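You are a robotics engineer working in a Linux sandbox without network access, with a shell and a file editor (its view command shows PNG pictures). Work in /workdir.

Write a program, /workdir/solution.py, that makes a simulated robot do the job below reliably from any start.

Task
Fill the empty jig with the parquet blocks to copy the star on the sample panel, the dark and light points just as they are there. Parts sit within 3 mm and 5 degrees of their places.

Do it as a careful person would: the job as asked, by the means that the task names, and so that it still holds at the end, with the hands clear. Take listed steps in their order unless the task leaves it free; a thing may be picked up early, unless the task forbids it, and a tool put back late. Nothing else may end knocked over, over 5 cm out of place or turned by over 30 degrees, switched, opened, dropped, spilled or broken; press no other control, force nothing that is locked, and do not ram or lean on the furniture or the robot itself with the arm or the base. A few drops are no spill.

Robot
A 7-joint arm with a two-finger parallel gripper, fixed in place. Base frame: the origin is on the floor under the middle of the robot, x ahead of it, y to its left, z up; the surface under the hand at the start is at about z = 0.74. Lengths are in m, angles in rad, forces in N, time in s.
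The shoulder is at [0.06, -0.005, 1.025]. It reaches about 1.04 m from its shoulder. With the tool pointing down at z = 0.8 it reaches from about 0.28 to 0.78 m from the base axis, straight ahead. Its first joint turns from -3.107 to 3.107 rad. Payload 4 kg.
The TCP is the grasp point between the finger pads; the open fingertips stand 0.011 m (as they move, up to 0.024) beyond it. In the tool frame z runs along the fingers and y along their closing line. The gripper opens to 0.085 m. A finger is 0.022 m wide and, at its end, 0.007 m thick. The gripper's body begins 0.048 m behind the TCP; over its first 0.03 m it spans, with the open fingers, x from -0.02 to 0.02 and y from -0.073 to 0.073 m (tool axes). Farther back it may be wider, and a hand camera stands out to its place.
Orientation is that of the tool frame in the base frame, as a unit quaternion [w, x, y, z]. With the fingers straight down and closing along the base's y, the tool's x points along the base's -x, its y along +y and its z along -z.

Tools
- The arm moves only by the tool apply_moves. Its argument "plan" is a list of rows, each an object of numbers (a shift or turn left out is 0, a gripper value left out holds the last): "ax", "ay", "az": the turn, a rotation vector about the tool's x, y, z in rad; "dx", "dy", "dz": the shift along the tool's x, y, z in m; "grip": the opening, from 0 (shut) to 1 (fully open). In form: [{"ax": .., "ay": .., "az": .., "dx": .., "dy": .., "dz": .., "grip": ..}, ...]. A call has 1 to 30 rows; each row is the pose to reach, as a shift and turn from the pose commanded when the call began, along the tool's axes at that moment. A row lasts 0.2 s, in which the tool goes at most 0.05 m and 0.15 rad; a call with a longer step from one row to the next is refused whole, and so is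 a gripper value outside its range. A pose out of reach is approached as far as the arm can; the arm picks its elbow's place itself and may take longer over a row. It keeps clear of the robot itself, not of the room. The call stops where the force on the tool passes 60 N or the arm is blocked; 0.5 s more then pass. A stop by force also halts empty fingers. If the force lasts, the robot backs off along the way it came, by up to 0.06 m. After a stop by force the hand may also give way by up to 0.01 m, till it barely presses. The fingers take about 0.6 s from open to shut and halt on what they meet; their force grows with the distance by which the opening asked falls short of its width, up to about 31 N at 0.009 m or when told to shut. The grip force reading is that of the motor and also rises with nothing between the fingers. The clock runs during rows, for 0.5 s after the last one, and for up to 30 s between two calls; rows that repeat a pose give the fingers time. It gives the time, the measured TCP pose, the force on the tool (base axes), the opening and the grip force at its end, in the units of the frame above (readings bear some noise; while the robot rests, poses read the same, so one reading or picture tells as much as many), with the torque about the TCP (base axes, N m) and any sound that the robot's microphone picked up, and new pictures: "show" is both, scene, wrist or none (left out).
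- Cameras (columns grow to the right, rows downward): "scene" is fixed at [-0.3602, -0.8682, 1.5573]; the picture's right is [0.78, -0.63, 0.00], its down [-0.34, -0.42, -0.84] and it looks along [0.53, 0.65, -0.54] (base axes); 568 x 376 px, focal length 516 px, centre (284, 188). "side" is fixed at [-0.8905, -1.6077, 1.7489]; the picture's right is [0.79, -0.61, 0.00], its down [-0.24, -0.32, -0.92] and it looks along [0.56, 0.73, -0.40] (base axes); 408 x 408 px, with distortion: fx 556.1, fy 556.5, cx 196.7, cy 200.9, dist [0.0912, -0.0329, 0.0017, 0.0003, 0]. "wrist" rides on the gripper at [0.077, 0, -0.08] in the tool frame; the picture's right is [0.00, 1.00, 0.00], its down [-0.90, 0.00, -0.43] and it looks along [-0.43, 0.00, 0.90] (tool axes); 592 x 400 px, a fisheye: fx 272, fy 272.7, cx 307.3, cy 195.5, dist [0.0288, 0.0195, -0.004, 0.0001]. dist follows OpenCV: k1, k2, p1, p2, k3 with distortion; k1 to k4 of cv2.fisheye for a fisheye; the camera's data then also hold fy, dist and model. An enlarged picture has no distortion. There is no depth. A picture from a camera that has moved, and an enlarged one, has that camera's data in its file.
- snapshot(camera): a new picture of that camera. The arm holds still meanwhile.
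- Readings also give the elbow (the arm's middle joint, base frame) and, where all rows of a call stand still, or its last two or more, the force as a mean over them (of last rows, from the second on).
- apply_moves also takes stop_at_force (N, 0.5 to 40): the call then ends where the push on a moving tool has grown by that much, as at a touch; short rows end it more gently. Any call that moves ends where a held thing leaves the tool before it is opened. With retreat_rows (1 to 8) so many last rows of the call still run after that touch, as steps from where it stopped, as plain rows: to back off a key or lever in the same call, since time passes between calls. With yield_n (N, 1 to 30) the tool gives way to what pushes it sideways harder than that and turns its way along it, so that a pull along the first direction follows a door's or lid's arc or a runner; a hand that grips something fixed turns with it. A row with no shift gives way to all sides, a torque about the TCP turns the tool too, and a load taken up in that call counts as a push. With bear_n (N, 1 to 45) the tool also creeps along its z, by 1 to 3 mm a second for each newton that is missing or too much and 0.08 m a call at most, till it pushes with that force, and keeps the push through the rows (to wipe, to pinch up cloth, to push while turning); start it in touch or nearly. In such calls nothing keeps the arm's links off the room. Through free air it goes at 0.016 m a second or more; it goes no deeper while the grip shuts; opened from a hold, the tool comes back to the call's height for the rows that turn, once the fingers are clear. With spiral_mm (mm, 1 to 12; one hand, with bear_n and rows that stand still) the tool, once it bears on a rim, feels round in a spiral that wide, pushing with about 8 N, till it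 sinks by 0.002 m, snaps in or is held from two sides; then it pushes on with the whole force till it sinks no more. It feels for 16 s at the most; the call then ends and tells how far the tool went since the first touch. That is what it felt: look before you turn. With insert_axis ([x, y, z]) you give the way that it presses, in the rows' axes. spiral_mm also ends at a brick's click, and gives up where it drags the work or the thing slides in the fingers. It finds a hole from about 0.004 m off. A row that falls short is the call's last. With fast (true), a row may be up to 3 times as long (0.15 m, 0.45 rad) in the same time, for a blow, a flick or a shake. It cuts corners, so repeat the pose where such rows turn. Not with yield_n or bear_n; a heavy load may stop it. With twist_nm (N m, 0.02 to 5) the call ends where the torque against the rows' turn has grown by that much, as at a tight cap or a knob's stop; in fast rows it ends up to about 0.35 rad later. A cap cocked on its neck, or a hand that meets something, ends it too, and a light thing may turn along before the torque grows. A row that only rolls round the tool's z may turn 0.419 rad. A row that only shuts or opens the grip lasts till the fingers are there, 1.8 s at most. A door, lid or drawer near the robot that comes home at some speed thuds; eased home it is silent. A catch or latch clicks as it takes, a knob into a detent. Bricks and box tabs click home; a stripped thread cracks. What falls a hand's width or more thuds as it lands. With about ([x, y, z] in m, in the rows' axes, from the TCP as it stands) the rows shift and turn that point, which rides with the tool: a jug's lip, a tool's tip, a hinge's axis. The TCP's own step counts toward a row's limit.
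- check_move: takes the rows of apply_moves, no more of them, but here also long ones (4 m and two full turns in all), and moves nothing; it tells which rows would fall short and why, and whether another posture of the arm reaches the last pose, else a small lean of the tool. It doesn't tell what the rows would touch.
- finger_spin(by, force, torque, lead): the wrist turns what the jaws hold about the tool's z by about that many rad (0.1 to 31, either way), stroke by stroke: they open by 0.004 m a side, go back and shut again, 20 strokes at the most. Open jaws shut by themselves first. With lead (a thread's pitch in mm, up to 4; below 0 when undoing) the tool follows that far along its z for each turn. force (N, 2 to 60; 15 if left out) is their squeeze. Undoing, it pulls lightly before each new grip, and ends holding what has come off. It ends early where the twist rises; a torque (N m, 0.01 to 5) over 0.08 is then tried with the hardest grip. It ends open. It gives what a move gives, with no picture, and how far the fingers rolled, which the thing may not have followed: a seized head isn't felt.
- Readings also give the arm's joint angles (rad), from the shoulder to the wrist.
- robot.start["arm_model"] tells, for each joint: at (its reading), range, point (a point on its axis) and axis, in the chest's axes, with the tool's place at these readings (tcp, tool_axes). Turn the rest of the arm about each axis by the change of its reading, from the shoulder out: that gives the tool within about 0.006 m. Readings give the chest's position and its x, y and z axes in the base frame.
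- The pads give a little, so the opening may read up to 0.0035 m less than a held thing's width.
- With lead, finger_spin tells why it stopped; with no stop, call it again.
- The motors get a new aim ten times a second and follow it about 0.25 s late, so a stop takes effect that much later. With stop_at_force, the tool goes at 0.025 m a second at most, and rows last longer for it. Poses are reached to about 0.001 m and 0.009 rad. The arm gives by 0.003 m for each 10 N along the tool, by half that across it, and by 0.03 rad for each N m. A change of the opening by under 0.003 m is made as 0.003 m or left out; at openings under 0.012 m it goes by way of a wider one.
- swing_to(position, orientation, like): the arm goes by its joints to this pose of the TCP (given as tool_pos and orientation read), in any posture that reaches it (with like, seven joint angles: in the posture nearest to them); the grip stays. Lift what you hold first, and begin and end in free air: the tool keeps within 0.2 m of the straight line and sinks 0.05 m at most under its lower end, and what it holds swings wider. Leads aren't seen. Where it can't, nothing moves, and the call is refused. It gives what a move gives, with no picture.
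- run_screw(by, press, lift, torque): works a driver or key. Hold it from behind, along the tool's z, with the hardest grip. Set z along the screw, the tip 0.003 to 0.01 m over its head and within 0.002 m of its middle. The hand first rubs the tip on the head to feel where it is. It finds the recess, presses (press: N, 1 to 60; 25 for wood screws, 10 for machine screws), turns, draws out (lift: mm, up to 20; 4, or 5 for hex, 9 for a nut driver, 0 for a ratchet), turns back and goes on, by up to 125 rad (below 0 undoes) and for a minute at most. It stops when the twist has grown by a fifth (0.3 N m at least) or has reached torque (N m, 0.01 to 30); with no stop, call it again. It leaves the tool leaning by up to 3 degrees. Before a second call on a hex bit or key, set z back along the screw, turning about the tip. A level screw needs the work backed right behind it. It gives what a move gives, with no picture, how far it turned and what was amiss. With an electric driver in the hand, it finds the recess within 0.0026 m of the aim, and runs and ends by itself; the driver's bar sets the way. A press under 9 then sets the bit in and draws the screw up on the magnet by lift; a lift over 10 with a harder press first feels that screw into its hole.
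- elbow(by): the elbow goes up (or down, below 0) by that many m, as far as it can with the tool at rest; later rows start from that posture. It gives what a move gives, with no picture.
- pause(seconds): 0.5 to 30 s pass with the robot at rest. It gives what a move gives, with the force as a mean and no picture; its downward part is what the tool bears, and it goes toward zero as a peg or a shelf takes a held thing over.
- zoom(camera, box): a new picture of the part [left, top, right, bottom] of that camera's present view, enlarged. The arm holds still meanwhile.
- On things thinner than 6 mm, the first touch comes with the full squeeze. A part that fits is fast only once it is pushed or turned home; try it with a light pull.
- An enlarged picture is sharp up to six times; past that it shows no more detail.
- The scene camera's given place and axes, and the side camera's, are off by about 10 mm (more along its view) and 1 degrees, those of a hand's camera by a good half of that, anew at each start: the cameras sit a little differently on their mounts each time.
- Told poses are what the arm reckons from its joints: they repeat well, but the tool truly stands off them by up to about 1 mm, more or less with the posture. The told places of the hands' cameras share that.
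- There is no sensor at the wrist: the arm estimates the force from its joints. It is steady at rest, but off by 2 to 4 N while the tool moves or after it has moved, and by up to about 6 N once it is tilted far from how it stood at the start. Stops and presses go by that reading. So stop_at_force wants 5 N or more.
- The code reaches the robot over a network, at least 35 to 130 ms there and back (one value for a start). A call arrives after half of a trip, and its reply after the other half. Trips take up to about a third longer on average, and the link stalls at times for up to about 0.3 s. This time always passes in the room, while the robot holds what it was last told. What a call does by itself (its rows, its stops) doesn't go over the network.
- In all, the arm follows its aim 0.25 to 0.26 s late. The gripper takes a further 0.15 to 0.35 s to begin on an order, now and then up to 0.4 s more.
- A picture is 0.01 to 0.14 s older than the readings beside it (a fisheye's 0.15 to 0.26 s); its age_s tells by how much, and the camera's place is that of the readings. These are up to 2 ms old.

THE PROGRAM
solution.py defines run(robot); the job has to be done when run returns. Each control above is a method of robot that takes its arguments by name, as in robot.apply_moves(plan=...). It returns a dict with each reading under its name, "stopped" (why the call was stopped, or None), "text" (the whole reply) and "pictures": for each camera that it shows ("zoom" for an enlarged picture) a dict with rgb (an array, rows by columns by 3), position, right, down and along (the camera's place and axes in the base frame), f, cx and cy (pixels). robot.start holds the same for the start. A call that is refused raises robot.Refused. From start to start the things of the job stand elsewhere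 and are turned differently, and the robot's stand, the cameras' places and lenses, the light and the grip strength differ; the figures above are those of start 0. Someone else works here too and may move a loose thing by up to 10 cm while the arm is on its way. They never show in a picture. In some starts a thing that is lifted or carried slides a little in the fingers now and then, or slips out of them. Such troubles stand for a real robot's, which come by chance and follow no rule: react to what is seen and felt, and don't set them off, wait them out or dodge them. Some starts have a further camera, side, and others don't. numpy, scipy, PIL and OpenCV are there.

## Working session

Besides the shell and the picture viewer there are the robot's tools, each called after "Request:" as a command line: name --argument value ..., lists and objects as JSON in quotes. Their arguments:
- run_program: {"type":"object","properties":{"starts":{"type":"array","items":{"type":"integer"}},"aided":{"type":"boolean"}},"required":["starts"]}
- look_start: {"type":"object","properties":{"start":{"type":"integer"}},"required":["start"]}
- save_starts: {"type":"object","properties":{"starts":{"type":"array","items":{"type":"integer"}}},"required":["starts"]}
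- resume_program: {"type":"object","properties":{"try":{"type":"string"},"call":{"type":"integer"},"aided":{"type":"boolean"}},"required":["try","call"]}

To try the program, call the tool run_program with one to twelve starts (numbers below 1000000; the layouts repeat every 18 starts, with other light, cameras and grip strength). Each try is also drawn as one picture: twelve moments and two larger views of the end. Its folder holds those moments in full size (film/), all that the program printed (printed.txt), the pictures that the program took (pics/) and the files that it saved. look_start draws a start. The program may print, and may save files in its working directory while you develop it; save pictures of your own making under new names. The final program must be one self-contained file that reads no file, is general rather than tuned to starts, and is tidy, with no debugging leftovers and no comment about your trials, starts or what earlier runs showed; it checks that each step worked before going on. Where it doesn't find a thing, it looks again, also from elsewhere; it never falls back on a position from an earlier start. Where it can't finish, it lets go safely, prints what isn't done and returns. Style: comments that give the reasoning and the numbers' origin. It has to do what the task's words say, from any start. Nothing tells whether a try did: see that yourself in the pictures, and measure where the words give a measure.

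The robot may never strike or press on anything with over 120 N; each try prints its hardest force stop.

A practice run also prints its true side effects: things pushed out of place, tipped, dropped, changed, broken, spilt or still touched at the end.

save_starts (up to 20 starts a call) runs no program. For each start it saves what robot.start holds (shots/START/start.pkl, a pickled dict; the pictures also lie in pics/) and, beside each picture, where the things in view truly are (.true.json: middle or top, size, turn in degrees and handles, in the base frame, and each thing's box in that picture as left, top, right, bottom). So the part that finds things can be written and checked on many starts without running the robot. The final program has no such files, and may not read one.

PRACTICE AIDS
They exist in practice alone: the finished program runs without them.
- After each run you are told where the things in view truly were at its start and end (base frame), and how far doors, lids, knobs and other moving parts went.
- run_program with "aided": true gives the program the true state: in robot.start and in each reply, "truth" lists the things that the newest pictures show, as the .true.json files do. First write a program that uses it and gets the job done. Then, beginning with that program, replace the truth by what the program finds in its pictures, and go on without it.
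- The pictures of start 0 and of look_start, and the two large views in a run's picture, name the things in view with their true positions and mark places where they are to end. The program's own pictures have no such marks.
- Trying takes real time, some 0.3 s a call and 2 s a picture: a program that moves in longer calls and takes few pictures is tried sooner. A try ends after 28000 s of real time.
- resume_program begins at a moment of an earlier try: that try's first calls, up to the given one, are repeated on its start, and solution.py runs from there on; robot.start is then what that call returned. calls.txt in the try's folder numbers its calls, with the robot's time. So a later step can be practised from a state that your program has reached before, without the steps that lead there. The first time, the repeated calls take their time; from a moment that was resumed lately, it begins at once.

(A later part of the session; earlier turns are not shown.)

```bash
cd /workdir && cat src/70_job.py
```

```text
# ---------------------------------------------------------------- the job

# The parts leave 1.2 mm between them if the outer ones touch the frame and the diamonds'
# middles lie 48.6 mm from the centre; no part is then over 1.2 mm from its place.
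LAYOUT = star_places(0.0486, INNER)
TOUCH = 6.0  # N: the least push that the force reading tells from its own errors


def fit_block(view, block, axes, spread, screens=()):
    """Fits a block to a picture, with the spread given along other axes than its own."""
    frame = Pose(block.pose.p, axes)
    inner = frame.inverse() @ block.pose

    def edges_of(eye, pixel):
        return [(inner(a), inner(b)) for a, b in block.shape.edges_seen(inner.inverse()(eye), pixel)]

    frame, quality = fit_edges(view, edges_of, frame, spread, screens)
    return Block(block.kind, frame @ inner), quality


class Slot:
    """A place in the jig. Poses are in the jig's frame; `laid` is the block's, once it is in."""

    def __init__(self, kind, place, aim):
        self.kind, self.shape, self.is_point = kind, SHAPES[kind], kind in POINTS
        self.place, self.aim = (pose.at_height(LAID_Z - FRAME_Z) for pose in (place, aim))
        self.laid, self.nudges = None, 0
        # Toward the battens that an outer part lies against.
        self.outward = np.zeros(3) if self.is_point else np.sign(aim.p.round(3)) * (1, 1, 0)

    def error(self, goal):
        """How far the block lies from a goal, in metres and in radians."""
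        return (np.hypot(*(self.laid.p - goal.p)[:2]), abs(wrap(self.laid.yaw - goal.yaw, self.shape.period)))


class Job:
    def __init__(self, robot):
        self.robot, self.arm = robot, Arm(robot)
        self.room = Room(self.arm)
        self.slots, self.loose = [], []
        self.held = None  # the block in the hand, with its pose in the tool's frame
        self.squeeze = 0.0  # the opening asked of the fingers to hold it
        self.dropped = []  # blocks to be looked for, each where it was last
        self.misses = []  # stances of grasps that went wrong

    # ------------------------------------------------------------ moving and looking

    def laid_blocks(self, jig=None, but=None):
        return [Block(slot.kind, (jig or self.room.jig) @ slot.laid) for slot in self.slots if slot.laid and slot is not but]

    def check_hold(self):
        """Empty fingers go on to the opening asked, 12 mm under the block's width."""
        if self.held and self.arm.width < self.squeeze + 0.005:
            self.dropped.append(Block(self.held.kind, self.arm.pose @ self.held.pose))
            self.held = None
            raise Trouble(f"a {self.dropped[-1].kind} block slipped out of the fingers")

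    def move(self, *stances, **options):
        """A move that is to touch nothing and to keep what is held."""
        done = self.arm.move(*stances, **options)
        self.check_hold()
        if not done:
            raise Trouble(f"a move was stopped: {self.arm.stopped}")

    def go(self, goal, width=None):
        """Travels to the goal; the fingers narrow on the way, and widen only there."""
        arm = self.arm
        arm.tidy_posture()
        narrow = width if width and width < arm.width else None
        high = [block.solid for block in self.loose if not block.on_bench]
        way = self.room.route(arm.stance, goal, narrow or arm.width, self.held, high)
        if way is None:
            raise Trouble("no free way for the hand")
        self.move(*way, width=narrow, settle=2)
        if width and width > arm.width + 0.002:
            arm.grip(width)

    def look_at(self, target, distance, yaw, points=None):
        """A picture of the target from a free stance as near the yaw as can be."""
        stances = self.arm.viewpoints(target, distance, yaw)
        free = self.room.clearance(stances, FULL_OPEN, [self.room.cover]) > 2 * TRAVEL_GAP
        if not free.any():
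            raise Trouble("no stance from which to look")
        self.go(stances[free][0], FULL_OPEN)
        return self.arm.look(points)

    # ------------------------------------------------------------ the survey

    def find_jig(self):
        """The jig's rough pose, from the first pictures or else from looks to either side."""
        arm = self.arm
        found = [find_jig(view, arm.pose.p, 0.5) for view in (arm.look(), View(self.robot.start["pictures"]["scene"]))]
        for angle in (0.0, 0.5, -0.5, 1.0):
            if max(score for score, _ in found) > 0.15:
                break
            target = (arm.shoulder + 0.45 * heading(angle)) * (1, 1, 0) + UP * BENCH_Z
            found.append(find_jig(self.look_at(target, 0.42, angle), target, 0.4))
        score, jig = max(found, key=lambda match: match[0])
        if score < 0.1:
            raise Trouble("the jig was not found")
        return jig

    def survey(self, turn_by):
        """Measures the camera, the jig, the bench and the easel, and reads the sample."""
        arm = self.arm
        self.room = room = Room(arm)
        jig = self.find_jig()
        bearing = arm.bearing(jig.p)
        yaws = sorted(bearing + wrap(jig.yaw + turn_by + k * np.pi / 2 - bearing) for k in range(4))
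        views = [self.look_at(jig.p, 0.38, yaw) for yaw in (yaws if arm.joints[6] < 0 else yaws[::-1])]
        rough = [find_jig(view, jig.p, 0.05)[1] or jig for view in views]
        rough = [Pose.flat(*pose.p, jig.yaw + wrap(pose.yaw - jig.yaw, np.pi / 2)) for pose in rough]
        # The spread covers the search's steps and the lens's told place, worst along its view.
        arm.mount, jig = calibrate(views, rough, (0.006, 0.006, 0.025, 0.02, 0.02, 0.07))
        floor = np.mean([view.colour_at(jig(JIG_BOX.top * 0.5 - UP * 0.01)) for view in views], 0)
        arm.balance *= floor.mean() / floor  # the jig's floor is a neutral grey
        for view in views:
            view.rgb *= floor.mean() / floor

        easel, points = self.read_sample(views, jig)
        # The star is copied as one sees it who faces the sample: its top is the jig's far side.
        jig = min((jig @ quarter for quarter in QUARTERS), key=lambda pose: abs(wrap(pose.yaw - easel.yaw)))
        room.furnish(jig, find_bench(views, jig))
        room.add_easel(easel)

        # Views from the sides fix the camera's roll, and near ones its distance from the fingers.
        views += self.bench_views(turn_by)
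        views += [self.look_at(jig.p, 0.19, jig.yaw + side * np.pi / 2) for side in np.array([1, -1]) * np.sign(arm.joints[6])]
        arm.mount, room.jig = calibrate(views, [jig] * len(views), (0.006, 0.006, 0.004, 0.01, 0.01, 0.025), [room.easel])
        self.loose = self.detect(views, Grid(jig.p, 0.6, 0.0025, jig.yaw))
        kinds = [kind for kind, _ in PATTERN[:8]] + points
        self.slots = [Slot(kind, place, aim) for kind, (_, place), (_, aim) in zip(kinds, PATTERN, LAYOUT)]

    def read_sample(self, views, jig):
        """The easel's pose and the kinds of its star's points."""
        arm = self.arm
        for angle in (None, 0.0, -0.8, 0.8):
            if angle is not None:
                yaw = arm.bearing(jig.p) + angle
                views = [self.look_at(jig.p + 0.12 * heading(yaw), 0.42, yaw + np.pi / 2)]
            easel, quality = max((find_easel(view, jig.p) for view in views), key=lambda fit: fit[1])
            if quality < 0.85:
                continue
            star = easel @ PANEL
            # From over the jig, the star is in plain view beside the fingers.
            for yaw in sorted(easel.yaw + np.array([1, -1]) * np.pi / 2, key=lambda yaw: abs(wrap(yaw - arm.stance[3]))):
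                view = self.look_at((jig.p + easel.p) / 2, 0.41, yaw)
                panel, quality = fit_edges(view, star_edges, star, (0.006, 0.006, 0.006, 0.04, 0.02, 0.04), spacing=0.003)
                points = read_points(view, panel)
                if quality > 0.85 and points:
                    return easel, points
        raise Trouble("the sample could not be read")

    def bench_views(self, turn_by):
        """Pictures of the bench on either side of the jig."""
        jig = self.room.jig
        sides = (1, -1) if jig.inverse()(self.arm.pose.p)[1] > 0 else (-1, 1)
        return [self.look_at(jig((x, side * 0.29, 0)), 0.33, jig.yaw + way * side * np.pi / 2 + turn_by)
                for side in sides for x, way in ((-0.04, 1), (0.14, -1))]

    def search(self, turn_by):
        """Lists the blocks on the bench afresh."""
        jig = self.room.jig
        views = self.bench_views(turn_by) + [self.look_at(jig((-0.1, 0, 0)), 0.33, jig.yaw + turn_by)]
        self.loose = [block for block in self.loose if not block.on_bench]
        self.loose += self.detect(views, Grid(jig.p, 0.6, 0.0025, jig.yaw))

    def detect(self, views, grid):
        room = self.room
        things = [room.easel, (JIG_BOX, room.jig)] + [block.solid for block in self.loose if not block.on_bench]

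        def plausible(block):
            middle = block.pose.p - UP * THICKNESS / 2
            return room.inset(middle) > -0.03 and gaps(middle[None], 0, things) > 0.008

        return find_blocks(views, grid, [room.easel], plausible)

    def look_again(self, block):
        """Brings the list of loose blocks up to date round a block; gives it as it lies now, or None."""
        view = self.arm.look()
        found = self.detect([view], Grid(block.pose.p, 0.16, 0.002))
        if not block.on_bench:
            seen, quality = fit_block(view, block, np.eye(3), (0.004, 0.004, 0.001, 0.03, 0.03, 0.08))
            if quality > 0.5:
                found.append(seen)
            else:
                self.dropped.append(block)
        self.loose = found + [old for old in self.loose if old is not block
                              and all(np.linalg.norm(old.middle - new.middle) > 0.032 - 0.014 * (not old.on_bench) for new in found)]
        return next((new for new in found if new.kind == block.kind and np.linalg.norm(new.middle - block.middle) < 0.02), None)

    def find_dropped(self):
        """Looks from three sides for a block that fell, however it has come to lie."""
        block = self.dropped.pop()
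        near = block.pose.p * (1, 1, 0) + UP * FRAME_Z
        yaw = self.arm.stance[3]
        views = [self.look_at(near, 0.26, yaw + turn_by * np.sign(-self.arm.joints[6])) for turn_by in (0, 1.6, 3.1)]
        found = self.detect(views, Grid(near, 0.16, 0.002))
        self.loose = found + [old for old in self.loose if all(np.linalg.norm(old.middle - new.middle) > 0.032 for new in found)]

    # ------------------------------------------------------------ taking a block

    def placings(self, slot, in_hand):
        """The turns of the slot's aim in which the hand can lay a block so held, best first."""
        options = []
        for angle in np.arange(0, 6, slot.shape.period):
            stance = self.arm.stance_for(self.room.jig @ slot.aim @ Pose.flat(0, 0, 0, angle) @ in_hand.inverse())
            if self.room.clearance([stance, raised(stance, 0.04)], FULL_OPEN, []).min() > TRAVEL_GAP:
                # From outside, the camera has the nearest batten of the frame right below it.
                options.append((-heading(stance[3]) @ self.room.jig.R @ slot.aim.p, angle))
        return [angle for _, angle in sorted(options)]

    def best_grasp(self, block, slots, upright):
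        """A free grasp that has not failed before and, if it is upright, a slot that it suits."""
        slots = sorted((slot for slot in slots if slot.kind == block.kind),
                       key=lambda slot: np.linalg.norm(self.room.jig(slot.aim.p) - block.pose.p))
        for grasp in free_grasps(self.room, block, upright, self.loose + self.laid_blocks()):
            if any(np.abs((grasp.stance - miss) * (1, 1, 1, 0.1, 0.1, 0.1)).max() < 0.01 for miss in self.misses):
                continue
            in_hand = pose_of(grasp.stance).inverse() @ block.pose
            slot = next((slot for slot in slots if self.placings(slot, in_hand)), None) if upright else None
            if slot or not upright:
                return block, grasp, slot
        return None

    def choose(self, slots):
        """The next block, grasp and slot: a stray, one to lay, one to fetch, else one that is in the way."""
        strays = [block for block in self.loose if not block.on_bench]
        wanted = [block for block in self.loose if any(slot.kind == block.kind for slot in slots)]
        wanted.sort(key=lambda block: np.linalg.norm(block.pose.p - self.arm.pose.p))
        crowding = [other for block in wanted for other in self.loose
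                    if 0 < np.linalg.norm(other.pose.p - block.pose.p) < 0.11]
        for blocks, upright in ((strays, True), (strays, False), (wanted, True), (wanted, False), (crowding, False)):
            for block in blocks:
                choice = self.best_grasp(block, slots, upright)
                if choice:
                    return choice
        return None

    def approach(self, block, grasp, slots):
        """Brings the open hand over the block. Gives the choice anew if a picture from there confirms it."""
        self.go(raised(grasp.stance, LIFT), grasp.opening)
        block = self.look_again(block)
        choice = block and (grasp.upright and self.best_grasp(block, slots, True) or self.best_grasp(block, slots, False))
        if choice:
            way = raised(choice[1].stance, LIFT) - self.arm.stance
            if np.linalg.norm(way[:3]) < 0.03 and np.linalg.norm(way[3:]) < 0.45:
                return choice
        return None

    def take(self, block, grasp):
        """Closes the fingers on the block and lifts it."""
        arm = self.arm
        above, near = raised(grasp.stance, LIFT), raised(grasp.stance, 0.024)
        if abs(grasp.opening - arm.width) > 0.003:
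            arm.grip(grasp.opening)
        self.move(above, near, settle=1)
        arm.settle(near, (0, 0, fingertip(grasp.width)), 0.0008)
        self.squeeze = max(0.0, grasp.width - 0.012)
        reached = arm.move(grasp.stance, step=0.005, settle=1, stop_at_force=TOUCH + 2 * (not grasp.upright))
        if reached:
            arm.grip(self.squeeze)
        if not reached or not -0.005 < arm.width - grasp.width < (0.003 if grasp.upright else 0.016):
            self.misses.append(grasp.stance)
            if reached:
                arm.grip(grasp.opening)
            raise Trouble(f"the fingers did not close on the {block.kind} block")
        self.loose.remove(block)
        self.held = Block(block.kind, arm.pose.inverse() @ block.pose)
        self.move(above, step=0.02)

    def release(self):
        """Opens just enough and rises clear."""
        arm = self.arm
        self.check_hold()
        arm.send([arm.aim] * 3, arm.width + 0.009)
        self.held = None
        self.move(raised(arm.stance, 0.045), step=0.02)

    def park(self):
        """Sets the held block down on a free spot where the upright hand can take it."""
        arm, room, held = self.arm, self.room, self.held
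        spots = Grid(room.jig.p, 0.45, 0.02, room.jig.yaw).at(BENCH_Z + 0.011).reshape(-1, 3)
        things = [block.solid for block in self.loose] + [(JIG_BOX, room.jig)]
        space = np.minimum(gaps(spots[:, None], 0, things), gaps(spots[:, None] + UP * [[0], [0.1]], 0.06, room.tall))
        space = np.minimum(space, room.inset(spots))
        radius = np.linalg.norm((spots - arm.shoulder)[:, :2], axis=1)
        cost = np.linalg.norm(spots - arm.pose.p, axis=1) + 8 * (0.075 - space).clip(0)
        cost[(space < 0.052) | (radius < 0.32) | (radius > 0.66)] = np.inf
        yaw_now = (arm.pose @ held.pose).yaw
        for spot in spots[np.argsort(cost)[:np.isfinite(cost).sum()]]:
            for angle in sorted(np.arange(-7, 8) * 0.4, key=abs):
                block = Block(held.kind, Pose.flat(*spot[:2], BENCH_Z + THICKNESS, yaw_now + angle))
                stance = raised(arm.stance_for(block.pose @ held.pose.inverse()), 0.001)
                if (room.clearance(stance, arm.width + 0.012, things)[0] > 0.005
                        and room.clearance(raised(stance, LIFT), arm.width, [room.cover], held)[0] > 0.008):
                    self.go(raised(stance, LIFT))
                    self.move(raised(stance, 0.018))
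                    arm.move(stance, step=0.005, settle=1, stop_at_force=TOUCH + 2)
                    self.release()
                    self.loose.append(block)
                    return
        raise Trouble("no free spot on the bench")

    # ------------------------------------------------------------ laying it

    def measure_held(self, screens=()):
        """Measures anew how the block sits in the hand. False if it cannot be made out."""
        block = Block(self.held.kind, self.arm.pose @ self.held.pose)
        view = self.arm.look(block.corners)
        block = Block(block.kind, view.tool @ self.held.pose)
        # Between the pads it can slide and pitch, but hardly move otherwise.
        for slide, pitch, enough in ((0.003, 0.05, 0.8), (0.012, 0.35, 0.7)):
            seen, quality = fit_block(view, block, view.tool.R, (slide, 0.002, slide, 0.03, pitch, 0.04), screens)
            if quality > enough:
                self.held = Block(block.kind, view.tool.inverse() @ seen.pose)
                return True
        return False

    def measure_jig(self, view):
        """The jig as a picture has it. This takes out the error of the arm's readings at that stance."""
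        blocks = self.laid_blocks() + self.loose + ([Block(self.held.kind, view.tool @ self.held.pose)] if self.held else [])
        screens = [block.solid for block in blocks if np.linalg.norm(block.pose.p - self.room.jig.p) < 0.2]
        jig, quality = fit_edges(view, jig_edges, self.room.jig, (0.003, 0.003, 0.002, 0.005, 0.005, 0.012), screens, 0.002)
        if quality < 0.5:
            raise Trouble("the jig's frame could not be made out")
        return jig

    def middle_of_hole(self, slot):
        """The pose that keeps a diamond farthest from its neighbours as they truly lie."""
        others = [(other.shape.prism, other.laid or other.aim) for other in self.slots if other is not slot]
        top = slot.shape.prism.top - UP * THICKNESS / 2
        rim = np.vstack([np.linspace(a, b, 6)[1:-1:3] for a, b in zip(top, np.roll(top, -1, 0)) if np.linalg.norm(b - a) > 0.01])

        def pinches(x):
            gap = gaps((slot.aim @ Pose.flat(x[0], x[1], 0, x[2]))(rim)[:, None], 0, others)
            return np.r_[(0.002 - gap).clip(0), 0.3 * x * (1, 1, 0.03)] * 1e3

        x = least_squares(pinches, np.zeros(3), x_scale=(1e-3, 1e-3, 0.03)).x
        return slot.aim @ Pose.flat(x[0], x[1], 0, x[2])

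    def holding_at(self, place, above=0.0):
        """The stance that has the held block so far above a place."""
        return self.arm.stance_for(place.shifted(UP * above) @ self.held.pose.inverse())

    def height_to_let_go(self, place):
        """How far above its place the block is when the fingers just clear the frame or the other blocks."""
        balls = finger_balls(self.arm.width)
        lowest = (pose_of(self.holding_at(place))(balls[:, :3])[:, 2] - balls[:, 3]).min()
        level = place.p[2] - (0 if self.held.kind in POINTS else LAID_Z - FRAME_Z)
        return max(0.001, level + 0.0012 - lowest)

    def insert(self, slot, aim):
        """One try at lowering the held block into its place. True if it went in, False if it met
        something and was drawn out again, None if it sits too badly in the hand."""
        arm = self.arm
        entry = aim.shifted(-0.0015 * slot.outward)  # outer parts come in wide of the frame
        self.go(self.holding_at(self.room.jig @ entry, THICKNESS + 0.013))
        jig = self.measure_jig(arm.look())
        if not self.measure_held() or self.held.pose.tilt > 0.12:
            return None
        height, middle = self.height_to_let_go(jig @ entry), self.held.pose((0, 0, -THICKNESS / 2))
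        if height > 0.014:
            return None
        over = self.holding_at(jig @ entry, THICKNESS + 0.002)
        self.move(over, step=0.01, settle=1)
        arm.settle(over, middle, 0.0003 if slot.is_point else 0.0006)
        lag = (arm.stance - over) * (1, 1, 0, 1, 0, 0)
        went_in = arm.move(self.holding_at(jig @ entry, height) + lag, step=0.004, settle=1, stop_at_force=TOUCH)
        self.check_hold()
        if went_in and slot.is_point:
            # A tip that catches on a neighbour tilts the block in the fingers with little force.
            went_in = (self.measure_held([block.solid for block in self.laid_blocks(jig)])
                       and (arm.pose @ self.held.pose)(slot.shape.prism.foot)[:, 2].max() < (jig @ aim).p[2] - 0.005)
        elif went_in:
            home = self.holding_at(jig @ aim.shifted(0.0002 * slot.outward), height)
            self.move(home + lag, settle=1)
            if slot.kind == "triangle":
                arm.settle(home, middle, 0.0003, wall=jig.R @ slot.outward)
        if not went_in:
            self.move(raised(over, 0.011), step=0.01)
            return False
        pose = jig.inverse() @ arm.pose @ self.held.pose
        slot.laid, slot.nudges = Pose.flat(*pose.p[:2], aim.p[2], pose.yaw), 0
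        self.release()
        return True

    def lay(self, slot):
        """Lays the held block in the slot. False, with the block still held, if that did not work."""
        for _ in range(3):
            aim = self.middle_of_hole(slot) if slot.is_point else slot.aim
            angles = self.placings(slot, self.held.pose)
            went_in = self.insert(slot, aim @ Pose.flat(0, 0, 0, angles[0])) if angles else None
            if went_in is not False:
                return bool(went_in)
        return False

    def inspect(self, turn_by=0.0):
        """Measures all laid blocks in an enlarged picture from above the jig."""
        arm, jig = self.arm, self.room.jig
        yaw = jig.yaw + np.pi / 2 * round((arm.stance[3] + turn_by - jig.yaw) / (np.pi / 2))
        view = self.look_at(jig.p, 0.27, yaw, jig(JIG_BOX.top * 1.05))
        jig = self.measure_jig(view)
        for slot in self.slots:
            if slot.laid:
                screens = [block.solid for block in self.laid_blocks(jig, but=slot)]
                pose, slot.quality = fit_edges(view, slot.shape.edges_seen, jig @ slot.laid, (0.002, 0.002, 0, 0, 0, 0.04), screens)
                slot.laid = jig.inverse() @ pose

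    # ------------------------------------------------------------ the whole

    def step(self):
        """Does the next thing that is due. False once nothing is."""
        empty = [slot for slot in self.slots if not slot.laid]
        if self.held:
            self.park()
        elif self.dropped:
            self.find_dropped()
        elif not empty:
            return False
        else:
            # The outer parts go first: the frame steadies them, and they steady the points.
            slots = [slot for slot in empty if not slot.is_point] or empty
            choice = self.choose(slots)
            if not choice:
                self.searches += 1
                self.search(0.7 * self.searches)
                return self.searches < 4
            choice = self.approach(*choice[:2], slots)
            if choice:
                block, grasp, slot = choice
                self.take(block, grasp)
                if slot and self.lay(slot):
                    self.inspect()
        return True

    def back_off(self):
        """Rises straight up from whatever went wrong."""
        arm = self.arm
        arm.move(at_height(arm.stance, max(arm.stance[2], LAID_Z + 0.06)), step=0.02)

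    def fill(self):
        self.searches = troubles = 0
        for _ in range(150):
            try:
                self.check_hold()
                if not self.step():
                    return
            except Trouble as trouble:
                troubles += 1
                if troubles > 15:
                    raise
                self.back_off()


def run(robot):
    job = Job(robot)
    job.survey(0.0)
    job.fill()
```

```bash
cd /workdir && cat dev/build.sh dev/x_trace.py dev/t_stray.py dev/st.py dev/sumlay.py dev/lib.py; ls runs | tail -20; ls dev
```

```text
#!/bin/bash
# build.sh [extra files]: solution.py = the sources (+ development extras)
cd /workdir; cat src/*.py "$@" > solution.py; python3 -m py_compile solution.py


# ---- development trace
import time as _time, pickle as _pickle, traceback as _tb, builtins as _b
np.set_printoptions(precision=2, suppress=True, linewidth=200)
_log = open('trace.txt', 'w'); _calls = [0]; _pics = []; _J = []
def _p(*a): print(f'[{_calls[0]}|p{len(_pics)}]', *a, file=_log, flush=True)
def _mm(pose, ref=None):
    if ref is not None: pose = ref.inverse() @ pose
    return f'{pose.p*1e3} y{np.degrees(pose.yaw):.2f} t{np.degrees(pose.tilt):.2f}'
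def _world(j): return dict(loose=[(b.kind,b.pose.p,b.pose.R) for b in j.loose], laid=[(s.kind, s.laid and (s.laid.p, s.laid.R)) for s in j.slots], held=j.held and (j.held.kind,j.held.pose.p,j.held.pose.R))
class _Robot:
    def __init__(s, r): s._r = r; s.start = r.start
    def __getattr__(s, n):
        f = getattr(s._r, n)
        if not callable(f) or n == 'Refused': return f
        def g(**k):
            rep = f(**k); _calls[0] += 1
            if n in ('snapshot', 'zoom'): _pics.append(dict(list(rep['pictures'].values())[0], read=(_J[0].arm.pose.p,_J[0].arm.pose.R), width=_J[0].arm.width, call=_calls[0], world=_world(_J[0])))
            elif n != 'apply_moves': _p(n, k, np.array(rep.get('joint angles', [])))
            if rep.get('stopped'): _p('STOPPED', rep['stopped'], 'at', np.array(rep['tool_pos'])*1e3, 'F', rep['force'], 'w', rep['width'])
            if 'sound' in rep['text'].lower() or 'heard' in rep['text'].lower(): _p('SOUND', [l for l in rep['text'].split('\n') if 'sound' in l.lower() or 'heard' in l.lower()])
            return rep
        return g
def _wrap(cls, name, before=None, after=None):
    f = getattr(cls, name, None)
    if f is None: return
    def g(self, *a, **k):
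        if before: _p(name, '>', before(self, *a, **k))
        try: r = f(self, *a, **k)
        except Trouble as e:
            _p(name, 'TROUBLE', e); raise
        if after: _p(name, '<', after(self, r, *a, **k))
        return r
    setattr(cls, name, g)
_q = [0]
_fe = fit_edges
def fit_edges(*a, **k):
    r = _fe(*a, **k); _q[0] = round(r[1], 2); return r
def _bl(j, b): return f"{b.kind}@{j.room.jig.inverse()(b.pose.p)[:2]*1e3}{getattr(b,'score','')}"
_wrap(Job, 'survey', after=lambda j, r, *a: f"n={len(j.loose)} {''.join(sorted(b.kind[0] for b in j.loose))} jig {_mm(j.room.jig)} mount {Pose().step_to(j.arm.mount)*1e3} easel {_mm(j.room.easel[1]@EASEL_FRAME.inverse(), j.room.jig)} {[s.kind[0] for s in j.slots[8:]]} {np.array(j.room.bounds)}")
_wrap(Job, 'search', after=lambda j, r, *a, **k: f"{len(j.loose)} {sorted(b.kind[0] for b in j.loose)} worst {[_bl(j,b) for b in j.loose[-2:]]}")
_wrap(Job, 'look_again', after=lambda j, r, b: f"{_bl(j,b)} -> {r and round(float(1e3*np.linalg.norm(b.pose.p-r.pose.p)),1)} n={len(j.loose)}")
_wrap(Job, 'find_dropped', before=lambda j: _bl(j,j.dropped[-1]), after=lambda j,r: f'n={len(j.loose)} {[(_bl(j,b),round(float(b.pose.p[2]),3),round(float(b.pose.tilt),2)) for b in j.loose[:4]]}')
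_wrap(Job,'step')
_wrap(Job,'insert',after=lambda j,r,s,a: f'{r} aim {(a.p-s.aim.p)[:2]*1e3} F{j.arm.force}')
_wrap(Job, 'take', before=lambda j, b, g: f"{_bl(j,b)} c{g.cost:.2f} up{g.upright} st{g.stance} open{g.opening*1e3:.0f}", after=lambda j, r, b, g: f"w{j.arm.width*1e3:.1f} held {_mm(j.held.pose)}")
_wrap(Job, 'park', after=lambda j, r: _bl(j, j.loose[-1]))
_wrap(Job, 'measure_held', after=lambda j, r, *a: f"{r} q{_q[0]} {_mm(j.held.pose)} w{j.arm.width*1e3:.1f}")
_wrap(Job, 'measure_jig', after=lambda j, r, v: f"q{_q[0]} {j.room.jig.step_to(r)*1e3}")
_wrap(Job, 'lay', before=lambda j, s: f"slot {j.slots.index(s)} {s.kind}", after=lambda j, r, s: f"{r} " + (f"{(s.laid.p-s.aim.p)*1e3} {np.degrees(wrap(s.laid.yaw-s.aim.yaw,s.shape.period)):.2f}" if s.laid else ''))
_wrap(Job, 'inspect', after=lambda j, r, *a: ' '.join(f"{i}:({(s.laid.p-s.aim.p)[0]*1e3:.1f},{(s.laid.p-s.aim.p)[1]*1e3:.1f},{np.degrees(wrap(s.laid.yaw-s.aim.yaw,s.shape.period)):.1f},q{getattr(s,'quality',0):.1f})" for i, s in enumerate(j.slots) if s.laid))
_wrap(Arm, 'settle', after=lambda a, r, g, p, t, **k: f"{r} miss {(pose_of(g)(p)-a.pose(p))*1e3} F{a.force}")
_init = Job.__init__
def _ji(self, r): _init(self, r); _J.append(self)
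Job.__init__ = _ji
_run = run
def run(robot):
    t = _time.time()
    try: _run(_Robot(robot))
    except Exception:
        _p(_tb.format_exc()); print(_tb.format_exc()[-700:])
    j = _J[0]
    _pickle.dump(dict(pics=_pics, mount=(j.arm.mount.p, j.arm.mount.R), balance=j.arm.balance, jig=j.room.jig and (j.room.jig.p, j.room.jig.R), start=robot.start,
                      slots=[(s.kind, s.laid and (s.laid.p, s.laid.R)) for s in j.slots]), open('state.pkl', 'wb'))
    print('laid', sum(bool(s.laid) for s in j.slots), 'calls', _calls[0], 'pics', len(_pics), 'secs', round(_time.time() - t))
exec(open('/workdir/dev/st.py').read())
import re
def cases(run):
    L=open(f'/workdir/runs/{run}/trace.txt').read().split('\n'); out=[]
    for i,l in enumerate(L):
        m=re.match(r'\[\d+\|p(\d+)\] find_dropped > (\w+)@\[\s*(\S+)\s+([^\]\s]+)',l)
        if m: out.append((int(m.group(1)),m.group(2),float(m.group(3))/1e3,float(m.group(4))/1e3))
    return out
def known_of(w,jig):
    return [(SHAPES[k].prism,Pose(p,R)) for k,p,R in w['loose']]+[(SHAPES[k].prism,jig@Pose(*l)) for k,l in w['laid'] if l]+[(part,jig@q) for part in (JIG_BATTEN,JIG_BRACKET) for q in QUARTERS]+[(Prism(JIG_BOX.outline*0.9,-0.022,-0.01),jig)]
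def alledges(prism): n=len(prism.top); return list(zip(prism.top,np.roll(prism.top,-1,0)))+list(zip(prism.foot,np.roll(prism.foot,-1,0)))+list(zip(prism.top,prism.foot))
def crop(v,b,size=200,half=0.06):
    c=v.project(b.middle); s=size/2/(half/v.pixel_size(b.middle)); im=big(v,s); draw_edges(im,v,alledges(b.shape.prism),b.pose,sc=s)
    return cv2.getRectSubPix(im,(size,size),tuple((c*s).tolist()))
if __name__=='__main__':
    ims=[]
    for run in sys.argv[1:]:
        d,arm,jig=state(run)
        for n,kind,x,y in cases(run):
            P=d['pics'][n:n+3]
            if len(P)<3: continue
            V=[pview(arm,p) for p in P]; t=time.time()
            b,q=find_stray(V,kind,jig((x,y,0)),0.12,known_of(P[0]['world'],jig))
            print(len(ims),run,n,kind,(x,y),'->',jig.inverse()(b.middle)*1e3,f'tilt {np.degrees(b.pose.tilt):.1f} q{q:.2f} {time.time()-t:.1f}s')
            ims.append(np.hstack([crop(v,b) for v in V[::2]]))
    while len(ims)%4: ims.append(ims[0]*0)
    cv2.imwrite('/workdir/tmp.png',np.vstack([np.hstack(ims[i:i+4]) for i in range(0,len(ims),4)]))
exec(open('/workdir/dev/lib.py').read())
np.set_printoptions(precision=2,suppress=True,linewidth=200)
def state(run):
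    d=pickle.load(open(f'/workdir/runs/{run}/state.pkl','rb'))
    arm=Arm(FakeRobot(d['start'])); arm.mount=Pose(*d['mount']); arm.balance=d['balance']
    return d,arm,Pose(*d['jig'])
def big(v,sc): return cv2.resize(bgr(v),None,fx=sc,fy=sc,interpolation=cv2.INTER_CUBIC)
def pview(arm,pic):
    if 'read' in pic: arm.pose=Pose(*pic['read']); arm.width=pic['width']
    return arm.view(pic)
import sys,re
for run in sys.argv[1:]:
    L=open(f'/workdir/runs/{run}/trace.txt').read().split('\n'); slot=None; print(run); first={}
    for l in L:
        if 'take <' in l: tk=l.split('take <')[1]; mh=[]
        if 'lay >' in l: slot=int(l.split()[4]); kind=l.split()[5]
        if 'measure_held <' in l: mh.append(l.split('<')[1][6:].rsplit(' w',1)[0])
        if 'insert <' in l: ins=l.split('<')[1][5:]
        if 'lay < True' in l: lay=l.split('True')[1]
        if 'inspect <' in l and slot is not None:
            m=re.search(rf' {slot}:(\([^)]*\))',l)
            print(re.sub(r'\s+',' ',f'{l.split()[0]} {slot} {kind[0]} |{tk} | {" ; ".join(mh)} |{ins} | lay{lay} -> {m and m.group(1)}')); slot=None
import glob,pickle,sys,json,time
sys.path.insert(0,'/workdir/dev'); from mont import mont
for f in sorted(glob.glob('/workdir/src/*.py')): exec(compile(open(f).read(),f,'exec'))
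def truth(s):
    th={}
    for f in glob.glob(f'/workdir/shots/{s%18}/pics/*.true.json'):
        for t in json.load(open(f))['things']: th[(t['name'],tuple(t['centre']))]=t
    out=[]
    for t in th.values():
        k={'oak square':'square','oak triangle':'triangle','walnut diamond':'dark','maple diamond':'light'}[t['name']]
        out.append((k,Pose.flat(*t['centre'][:2],0.762,np.radians(t['yaw']+(90 if k in('dark','light') else 0)))))
    return out
def bgr(v): return np.ascontiguousarray(v.rgb[:,:,::-1].astype(np.uint8))
def draw(im,v,prism,pose,col=(0,255,0),tops=False):
    for a,b in prism.edges_seen(pose.inverse()(v.pose.p),tops):
        u=v.project(pose(np.linspace(a,b,8)))
        if np.abs(u).max()<3000: cv2.polylines(im,[(u*16).round().astype(np.int32)],False,col,1,cv2.LINE_AA,4)
def surveys():
    out={}
    for f in glob.glob('/workdir/runs/00[678]_start*/survey.pkl'):
        s=int(f.split('start')[1].split('/')[0]); out[s]=f
    return dict(sorted(out.items()))
class FakeRobot:
    def __init__(s,start): s.start=start
def draw(im,v,prism,pose,col=(0,255,0),sc=1,feet=True):
    ed=prism.edges_seen(pose.inverse()(v.pose.p),1e-9) if feet else list(zip(prism.top,np.roll(prism.top,-1,0)))
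    draw_edges(im,v,ed,pose,col,sc)
def draw_edges(im,v,ed,pose,col=(0,255,0),sc=1):
    for a,b in ed:
        u=(v.project(pose(np.linspace(a,b,8)))+0.5)*sc-0.5
        if np.abs(u).max()<3000*sc: cv2.polylines(im,[(u*16).round().astype(np.int32)],False,col,1,cv2.LINE_AA,4)
007_start9
008_start14
008_start15
008_start16
008_start17
008_start18
009_start0
010_start0
011_start1
011_start2
011_start5
011_start9
012_start0
012_start1
012_start2
012_start3
013_start0
013_start1
013_start2
013_start5
ba0.py
base0.py
build.sh
cal.pkl
cal9.pkl
dims.py
easel0.py
hand0.py
lib.py
logm.py
mont.py
sheet.py
st.py
sumlay.py
t_blk.py
t_cal.py
t_cal2.py
t_cal3.py
t_cal4.py
t_col.py
t_eas.py
t_exp.py
t_grasp.py
t_held.py
t_held2.py
t_insp.py
t_jig.py
t_mos.py
t_stray.py
truth.py
truth2.py
world1.pkl
world10.pkl
world11.pkl
world12.pkl
world13.pkl
world14.pkl
world15.pkl
world16.pkl
world17.pkl
world18.pkl
world2.pkl
world20.pkl
world26.pkl
world3.pkl
world4.pkl
world5.pkl
world6.pkl
world7.pkl
world9.pkl
x_exp1.py
x_exp2.py
x_exp3.py
x_survey.py
x_trace.py
```

View /workdir/start0/pics/000_scene.png

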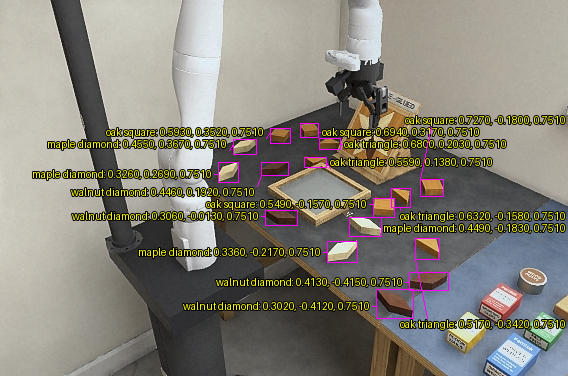

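```bash
cd /workdir && ls runs/012_start0 runs/012_start0/film | head -60; cat runs/012_start0/printed.txt | head -50; cat dev/truth2.py | head -40; ls runs/012_start0/pics | head
```

```text
runs/012_start0:
calls.txt
film
film.png
pics
printed.txt
solution.py
state.pkl
trace.txt

runs/012_start0/film:
00_0s.png
01_29s.png
02_70s.png
03_95s.png
04_121s.png
05_152s.png
06_216s.png
07_268s.png
08_338s.png
09_418s.png
10_572s.png
11_637s.png
laid 16 calls 463 pics 104 secs 892
import json, glob, numpy as np
for s in range(18):
    th={}
    for f in glob.glob(f'shots/{s}/pics/*.true.json'):
        d=json.load(open(f))
        for t in d['things']:
            th[(t['name'],tuple(t['centre']))]=t
    out=[]
    for t in th.values():
        x,y,_=t['centre']; r=np.hypot(x-0.06,y); b=np.degrees(np.arctan2(y,x-0.06))
        if r>0.70 or r<0.28:
            out.append((round(r,3),t['name'].split()[1][:3],int(b),int((t['yaw']-b+90)%180-90)))
    print(s,[f'{r} {n} b{b} rel{y}' for r,n,b,y in sorted(out)])
000_scene.json
000_scene.png
000_side.json
000_side.png
000_wrist.json
000_wrist.png
001_wrist.json
001_wrist.png
004_wrist.json
004_wrist.png
```

```bash
cd /workdir && cat dev/x_exp3.py; grep -n "TROUBLE\|find_dropped\|SOUND\|STOPPED\|search" runs/012_start*/trace.txt | cut -c1-260
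```

```text
def run(robot):
    np.set_printoptions(precision=2, suppress=True, linewidth=200)
    out=open('trace.txt','w')
    def P(*a): print(*a,file=out,flush=True)
    job=Job(robot); job.survey(0.0); arm=job.arm; jig=job.room.jig
    y=jig.p[1]
    kind='dark' if y<0.1 else 'triangle' if y<0.2 else 'light' if y<0.3 else 'square'
    slots=[s for s in job.slots if s.kind==kind]
    c=None
    while not c: c=job.approach(*job.choose(slots)[:2],slots)
    block,grasp,slot=c; job.take(block,grasp)
    held0=job.held.pose; w=arm.width
    yaw=arm.bearing(jig.p)+np.pi/2
    st=np.r_[jig.p[:2],0.83,yaw,0,0]; job.go(st)
    place=(pose_of(st)@held0); place=Pose.flat(*place.p[:2],LAID_Z,place.yaw)
    def see(pose):
        b=Block(kind,pose); v=arm.look(b.corners)
        f,q=fit_edges(v,b.shape.edges_seen,pose,(0.005,0.005,0,0,0,0.1)); return f,q,v
    for rep in range(3):
        for h in (-0.0003,0.004,0.009):
            for mode in 'AC':
                if not job.held:
                    job.move(job_st,step=0.01,settle=1); arm.grip(job.squeeze); job.held=Block(kind,arm.pose.inverse()@now)
                    job.move(raised(arm.stance,0.012),step=0.01)
                arm.move(job.holding_at(place,h),step=0.004,settle=1)
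                if arm.width<w-0.004: P('lost'); return
                job.measure_held(); before=arm.pose@job.held.pose; t0=arm.pose
                if mode=='C': arm.send([arm.aim]*2,w-0.001); arm.send([arm.aim]*2,w+0.003)
                arm.send([arm.aim]*3,w+0.009); job.held=None
                now,q,v=see(Pose.flat(*before.p[:2],LAID_Z,before.yaw))
                P(kind,mode,f'h{(before.p[2]-LAID_Z)*1e3:.1f} tilt{np.degrees(before.tilt):.1f} q{q:.2f}',((now.p-before.p)@t0.R)[:2]*1e3,f'{np.degrees(wrap(now.yaw-before.yaw)):.2f}','arm',t0.step_to(arm.pose)[:3]*1e3)
                job_st=arm.stance_for(now@held0.inverse())
    job.move(raised(arm.stance,0.03),step=0.02)
    now,q,v=see(now)
    for press,d,a in ((0.002,(0.002,0),0),(0.002,(0,0.002),0),(0.002,(-0.002,0),0.03),(0.001,(0,-0.002),-0.03),(0.003,(0.001,0.001),0),(0.001,(-0.001,-0.001),0),(0.002,(0,0),0)):
        c=now(np.r_[SHAPES[kind].prism.outline.mean(0),0])
        s=np.r_[c[:2],LAID_Z+fingertip(0),yaw,0,0]
        job.move(raised(s,0.004),width=0.0,settle=3)
        arm.move(raised(s,-press),step=0.002,settle=1); F=arm.force; t0=arm.pose
        arm.move(raised(s,-press)+np.r_[d,0,a,0,0],step=0.001,settle=1); t1=arm.pose; F1=arm.force
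        arm.move(raised(arm.stance,0.03),step=0.01,width=None); arm.grip(0.085)
        new,q,v=see(now)
        P('nudge',press,d,a,'F',F,F1,'z',round((t0.p[2]-s[2])*1e3,1),'tool',(t1.p-t0.p)[:2]*1e3,f'{wrap(t1.yaw-t0.yaw):.3f}','block',(new.p-now.p)[:2]*1e3,f'{wrap(new.yaw-now.yaw):.3f} q{q:.2f}'); now=new
        arm.grip(0.0)
runs/012_start0/trace.txt:108:[203|p49] search < 9 ['d', 'd', 'd', 'd', 'l', 'l', 'l', 'l', 's'] worst ['light@[-136.38  259.83]', 'dark@[-17.24 182.83]']
runs/012_start0/trace.txt:119:[222|p51] STOPPED stopped in row 11: the held thing left the tool; the commanded pose is now the measured one at [523.7 117.3 822.4] F [-1.3, 2.9, -0.7] w 0.0392
runs/012_start0/trace.txt:120:[222|p51] insert TROUBLE a square block slipped out of the fingers
runs/012_start0/trace.txt:121:[222|p51] lay TROUBLE a square block slipped out of the fingers
runs/012_start0/trace.txt:122:[222|p51] step TROUBLE a square block slipped out of the fingers
runs/012_start0/trace.txt:123:[223|p51] find_dropped > square@[ 60.42 108.07]
runs/012_start0/trace.txt:124:[230|p54] find_dropped < n=9 [('dark@[-16.42 182.11]', 0.762, 0.0), ('square@[ 82.12 142.01]', 0.762, 0.0), ('light@[-126.29 -226.1 ]', 0.762, 0.0), ('dark@[-156.88  -22.85]', 0.762, 0.0)]
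runs/012_start0/trace.txt:154:[278|p64] take TROUBLE the fingers did not close on the light block
runs/012_start0/trace.txt:155:[278|p64] step TROUBLE the fingers did not close on the light block
runs/012_start0/trace.txt:180:[317|p73] STOPPED stopped in row 6: the force on the tool changed by as much as was asked; the commanded pose now lies on the row's line, as far along as the tool got at [417.2  28.5 796.8] F [-1.1, 0.9, 0.5] w 0.036
runs/012_start1/trace.txt:204:[358|p82] search < 2 ['l', 'l'] worst ['light@[-45.74 224.42]', 'light@[-38.01 362.95]']
runs/012_start2/trace.txt:38:[79|p23] STOPPED stopped in row 2: the held thing left the tool; the commanded pose is now the measured one at [399.3  96.9 810.4] F [0.5, 1.1, 1.4] w 0.0392
runs/012_start2/trace.txt:39:[79|p23] insert TROUBLE a square block slipped out of the fingers
runs/012_start2/trace.txt:40:[79|p23] lay TROUBLE a square block slipped out of the fingers
runs/012_start2/trace.txt:41:[79|p23] step TROUBLE a square block slipped out of the fingers
runs/012_start2/trace.txt:42:[80|p23] find_dropped > square@[-63.02 -62.43]
runs/012_start2/trace.txt:43:[87|p26] find_dropped < n=13 [('dark@[-161.56 -145.41]', 0.762, 0.0), ('light@[  -5.94 -180.15]', 0.762, 0.0), ('light@[-161.55   62.29]', 0.762, 0.0), ('triangle@[  95.74 -353.49]', 0.762, 0.0)]
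runs/012_start2/trace.txt:115:[203|p52] search < 8 ['d', 'd', 'd', 'd', 'l', 'l', 'l', 'l'] worst ['dark@[-142.82  272.34]', 'light@[-161.59   62.92]']
runs/012_start2/trace.txt:116:[215|p57] search < 8 ['d', 'd', 'd', 'd', 'l', 'l', 'l', 'l'] worst ['light@[ -43.4  -337.77]', 'light@[-161.1    62.19]']
runs/012_start2/trace.txt:119:[231|p62] search < 8 ['d', 'd', 'd', 'd', 'l', 'l', 'l', 'l'] worst ['light@[  -6.48 -180.64]', 'light@[-108.09  347.52]']
runs/012_start2/trace.txt:121:[244|p67] search < 8 ['d', 'd', 'd', 'd', 'l', 'l', 'l', 'l'] worst ['light@[-161.58   62.72]', 'light@[-108.13  347.9 ]']
runs/012_start3/trace.txt:46:[90|p25] STOPPED stopped in row 8: the held thing left the tool; the commanded pose is now the measured one at [667.7  97.9 822.8] F [-0.8, 1.3, 0.1] w 0.039
runs/012_start3/trace.txt:47:[90|p25] insert TROUBLE a square block slipped out of the fingers
runs/012_start3/trace.txt:48:[90|p25] lay TROUBLE a square block slipped out of the fingers
runs/012_start3/trace.txt:49:[90|p25] step TROUBLE a square block slipped out of the fingers
runs/012_start3/trace.txt:50:[91|p25] find_dropped > square@[ 106.1  -160.91]
runs/012_start3/trace.txt:51:[98|p28] find_dropped < n=13 [('square@[ 101.55 -151.93]', 0.762, 0.0), ('triangle@[ 191.65 -304.93]', 0.762, 0.0), ('light@[-134.6  198.4]', 0.762, 0.0), ('dark@[-130.98   62.05]', 0.762, 0.0)]
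runs/012_start3/trace.txt:57:[106|p29] STOPPED stopped in row 14: the held thing left the tool; the commanded pose is now the measured one at [607.2 137.1 822.5] F [0.0, 0.9, -0.9] w 0.039
runs/012_start3/trace.txt:58:[106|p29] insert TROUBLE a square block slipped out of the fingers
runs/012_start3/trace.txt:59:[106|p29] lay TROUBLE a square block slipped out of the fingers
runs/012_start3/trace.txt:60:[106|p29] step TROUBLE a square block slipped out of the fingers
runs/012_start3/trace.txt:61:[107|p29] find_dropped > square@[  45.68 -121.63]
runs/012_start3/trace.txt:62:[114|p32] find_dropped < n=13 [('square@[  37.82 -143.47]', 0.762, 0.0), ('dark@[-107.81 -280.03]', 0.762, 0.0), ('triangle@[ 191.22 -304.89]', 0.762, 0.0), ('light@[-134.6  198.4]', 0.762, 0.0)]
runs/012_start3/trace.txt:128:[232|p56] search < 9 ['d', 'd', 'd', 'd', 'l', 'l', 'l', 'l', 's'] worst ['light@[-134.72  197.24]', 'light@[-97.13 397.11]']
runs/012_start3/trace.txt:152:[270|p62] STOPPED stopped in row 18: the held thing left the tool; the commanded pose is now the measured one at [471.4 239.2 825.4] F [-1.3, -1.2, 0.0] w 0.0243
runs/012_start3/trace.txt:153:[270|p62] insert TROUBLE a dark block slipped out of the fingers
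runs/012_start3/trace.txt:154:[270|p62] lay TROUBLE a dark block slipped out of the fingers
runs/012_start3/trace.txt:155:[270|p62] step TROUBLE a dark block slipped out of the fingers
runs/012_start3/trace.txt:156:[271|p62] find_dropped > dark@[-90.39 -18.97]
runs/012_start3/trace.txt:158:[279|p65] find_dropped < n=8 [('dark@[-173.69  -33.04]', 0.762, 0.0), ('light@[-134.08  197.13]', 0.762, 0.0), ('dark@[-109.6   285.98]', 0.762, 0.0), ('dark@[-107.69 -279.62]', 0.762, 0.0)]
runs/012_start3/trace.txt:211:[359|p83] STOPPED stopped in row 6: the force on the tool changed by as much as was asked; the commanded pose now lies on the row's line, as far along as the tool got at [581.5 214.5 796.6] F [0.1, 1.8, 2.3] w 0.0358
```

```bash
cd /workdir && for s in 0 1 3; do grep "inspect <" runs/012_start$s/trace.txt | tail -1 | cut -c1-600; done; sed -n 1,30p runs/012_start1/trace.txt | cut -c1-240; cat runs/013_start0/trace.txt | cut -c1-200
```

```text
[463|p104] inspect < 0:(-0.7,-0.5,0.2,q1.0) 1:(0.6,-0.2,0.1,q0.9) 2:(0.5,0.6,0.0,q1.0) 3:(-0.3,1.2,0.2,q1.0) 4:(-0.7,-1.2,-0.0,q1.0) 5:(0.4,-0.3,0.0,q1.0) 6:(0.4,0.9,-0.0,q1.0) 7:(-0.8,0.7,-0.0,q1.0) 8:(1.3,-0.1,-0.6,q1.0) 9:(1.5,-3.4,-0.2,q1.0) 10:(0.5,1.2,-0.2,q1.0) 11:(-0.4,0.7,0.1,q1.0) 12:(0.3,0.4,-0.3,q1.0) 13:(-0.2,0.0,0.4,q1.0) 14:(0.7,0.5,0.0,q1.0) 15:(-0.6,-0.3,0.5,q1.0)
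[413|p93] inspect < 0:(-0.6,-0.5,-0.1,q1.0) 1:(0.8,-1.0,0.5,q1.0) 2:(0.3,0.9,-0.2,q0.9) 3:(-0.4,0.0,-0.0,q1.0) 4:(-0.4,0.6,0.1,q1.0) 5:(0.8,-0.7,-0.1,q1.0) 6:(0.9,-0.9,0.1,q1.0) 7:(0.6,-1.0,0.1,q0.7) 8:(-1.7,-1.4,1.6,q1.0) 9:(0.0,-1.1,1.5,q0.8) 10:(1.9,-0.2,1.0,q0.9) 11:(-0.3,-1.5,0.4,q1.0) 12:(-0.4,-0.4,-0.1,q1.0) 13:(-0.1,-1.2,0.7,q1.0) 14:(0.7,0.7,0.1,q1.0) 15:(-0.2,-0.4,1.0,q1.0)
[468|p108] inspect < 0:(-0.6,-0.5,-0.3,q0.9) 1:(0.7,-0.4,0.3,q1.0) 2:(1.0,0.5,-0.5,q1.0) 3:(-0.3,1.0,-0.2,q1.0) 4:(-0.5,-0.2,0.1,q1.0) 5:(-0.0,-0.5,0.4,q1.0) 6:(0.3,-0.3,0.1,q1.0) 7:(-0.4,0.7,0.1,q0.9) 8:(-0.1,-1.1,-0.3,q0.8) 9:(-0.3,0.2,0.9,q0.9) 10:(2.7,0.6,0.4,q0.9) 11:(-0.1,1.3,-0.4,q1.0) 12:(0.2,0.8,0.9,q1.0) 13:(0.4,-0.3,-0.0,q1.0) 14:(0.3,-0.0,-1.5,q1.0) 15:(-0.4,-0.1,-0.6,q1.0)
[10|p5] elbow {'by': 0.3} [ 1.39  0.57  0.26  1.05 -0.14  1.53 -1.95]
[27|p12] survey < n=16 ddddllllsssstttt jig [214.07 511.37 762.  ] y45.04 t0.00 mount [-1.46 -5.27 10.74 -2.96 -5.87 -7.28] easel [268.2    2.42 -22.  ] y4.89 t0.00 ['d', 'd', 'd', 'd', 'l', 'l', 'l', 'l'] [0.48 0.43 0.21 0.52]
[28|p12] elbow {'by': 0.3} [ 1.    0.69 -0.34  1.51  0.26  0.99  0.93]
[30|p13] look_again < triangle@[ 67.13 170.67] -> 0.7 n=16
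[30|p13] take > triangle@[ 67.74 170.31] c0.00 upTrue st[ 0.14  0.68  0.78  2.18  0.   -0.  ] open52
[31|p13] settle < True miss [-0.28 -0.56 -0.62] F[ 0.2  0.1 -0.4]
[34|p13] take < w35.6 held [ 0.11 -0.02 14.8 ] y-90.09 t0.26
[34|p13] lay > slot 5 triangle
[36|p14] measure_jig < q0.84 [-0.31 -0.23  0.33 -1.32  0.3   0.05]
[37|p15] measure_held < True q0.99 [-0.33  0.26 16.04] y-90.15 t0.69 w35.6
[38|p15] settle < True miss [-0.3  -0.3  -0.32] F[ 0.6 -0.1  0. ]
[46|p15] settle < True miss [0.   0.7  0.87] F[ 1.7 -0.1  0.3]
[48|p15] insert < True aim [0. 0.] F[ 1.4  1.8 -0.6]
[48|p15] lay < True [-0.52 -0.28  0.  ] 0.03
[51|p16] measure_jig < q0.95 [-0.53 -0.07 -0.04  1.78  0.36  0.05]
[51|p16] inspect < 5:(0.1,-0.5,0.1,q1.0)
[53|p17] look_again < square@[ -57.73 -251.95] -> 0.2 n=15
[53|p17] take > square@[ -57.96 -251.98] c0.00 upTrue st[ 0.35  0.29  0.77  0.33  0.   -0.  ] open67
[54|p17] settle < True miss [-0.1  -0.38  0.07] F[ 1.1 -1.5  1.2]
[57|p17] take < w51.2 held [ 0.55 -0.14 11.1 ] y0.09 t0.23
[57|p17] lay > slot 2 square
[60|p18] measure_jig < q0.98 [ 0.5   0.07  0.49  2.3  -0.97 -0.19]
[61|p19] measure_held < True q1.0 [-0.04  0.14 12.08] y-0.05 t0.20 w51.2
[62|p19] settle < True miss [ 0.2  -0.1   0.17] F[-0.7  0.4  1.3]
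[66|p19] insert < True aim [0. 0.] F[0.1 0.4 0.2]
[66|p19] lay < True [0.25 0.49 0.  ] -0.06
[67|p19] elbow {'by': 0.3} [ 1.03  0.62 -0.28  1.8   0.24  0.75  2.49]
[70|p20] measure_jig < q0.96 [ 0.36  0.18  0.06  1.15 -0.53 -0.04]
[70|p20] inspect < 2:(0.5,0.8,-0.2,q0.9) 5:(-0.1,-0.5,0.0,q1.0)
[72|p21] look_again < square@[  87.34 -350.82] -> 0.4 n=14
dark A h0.1 tilt1.0 q0.99 [ 0.17 -0.04] 0.18 arm [-0.1 -0.2  1. ]
dark C h0.3 tilt0.5 q0.97 [0.   0.18] 0.24 arm [-0.01  0.2   0.1 ]
dark A h4.4 tilt1.0 q0.97 [-0.04  0.24] 0.63 arm [-0.   0.1 -0. ]
dark C h3.5 tilt0.9 q0.98 [ 0.22 -0.09] 0.46 arm [-0.3  -0.11 -0.2 ]
dark A h8.5 tilt0.6 q0.99 [-0.01 -1.06] -0.49 arm [-0.1 -0.  -0.1]
dark C h8.9 tilt0.7 q1.00 [-0.   -1.31] -0.56 arm [-0.   0.1  0.1]
dark A h0.1 tilt0.6 q0.92 [0.23 0.06] 0.07 arm [0. 0. 0.]
```

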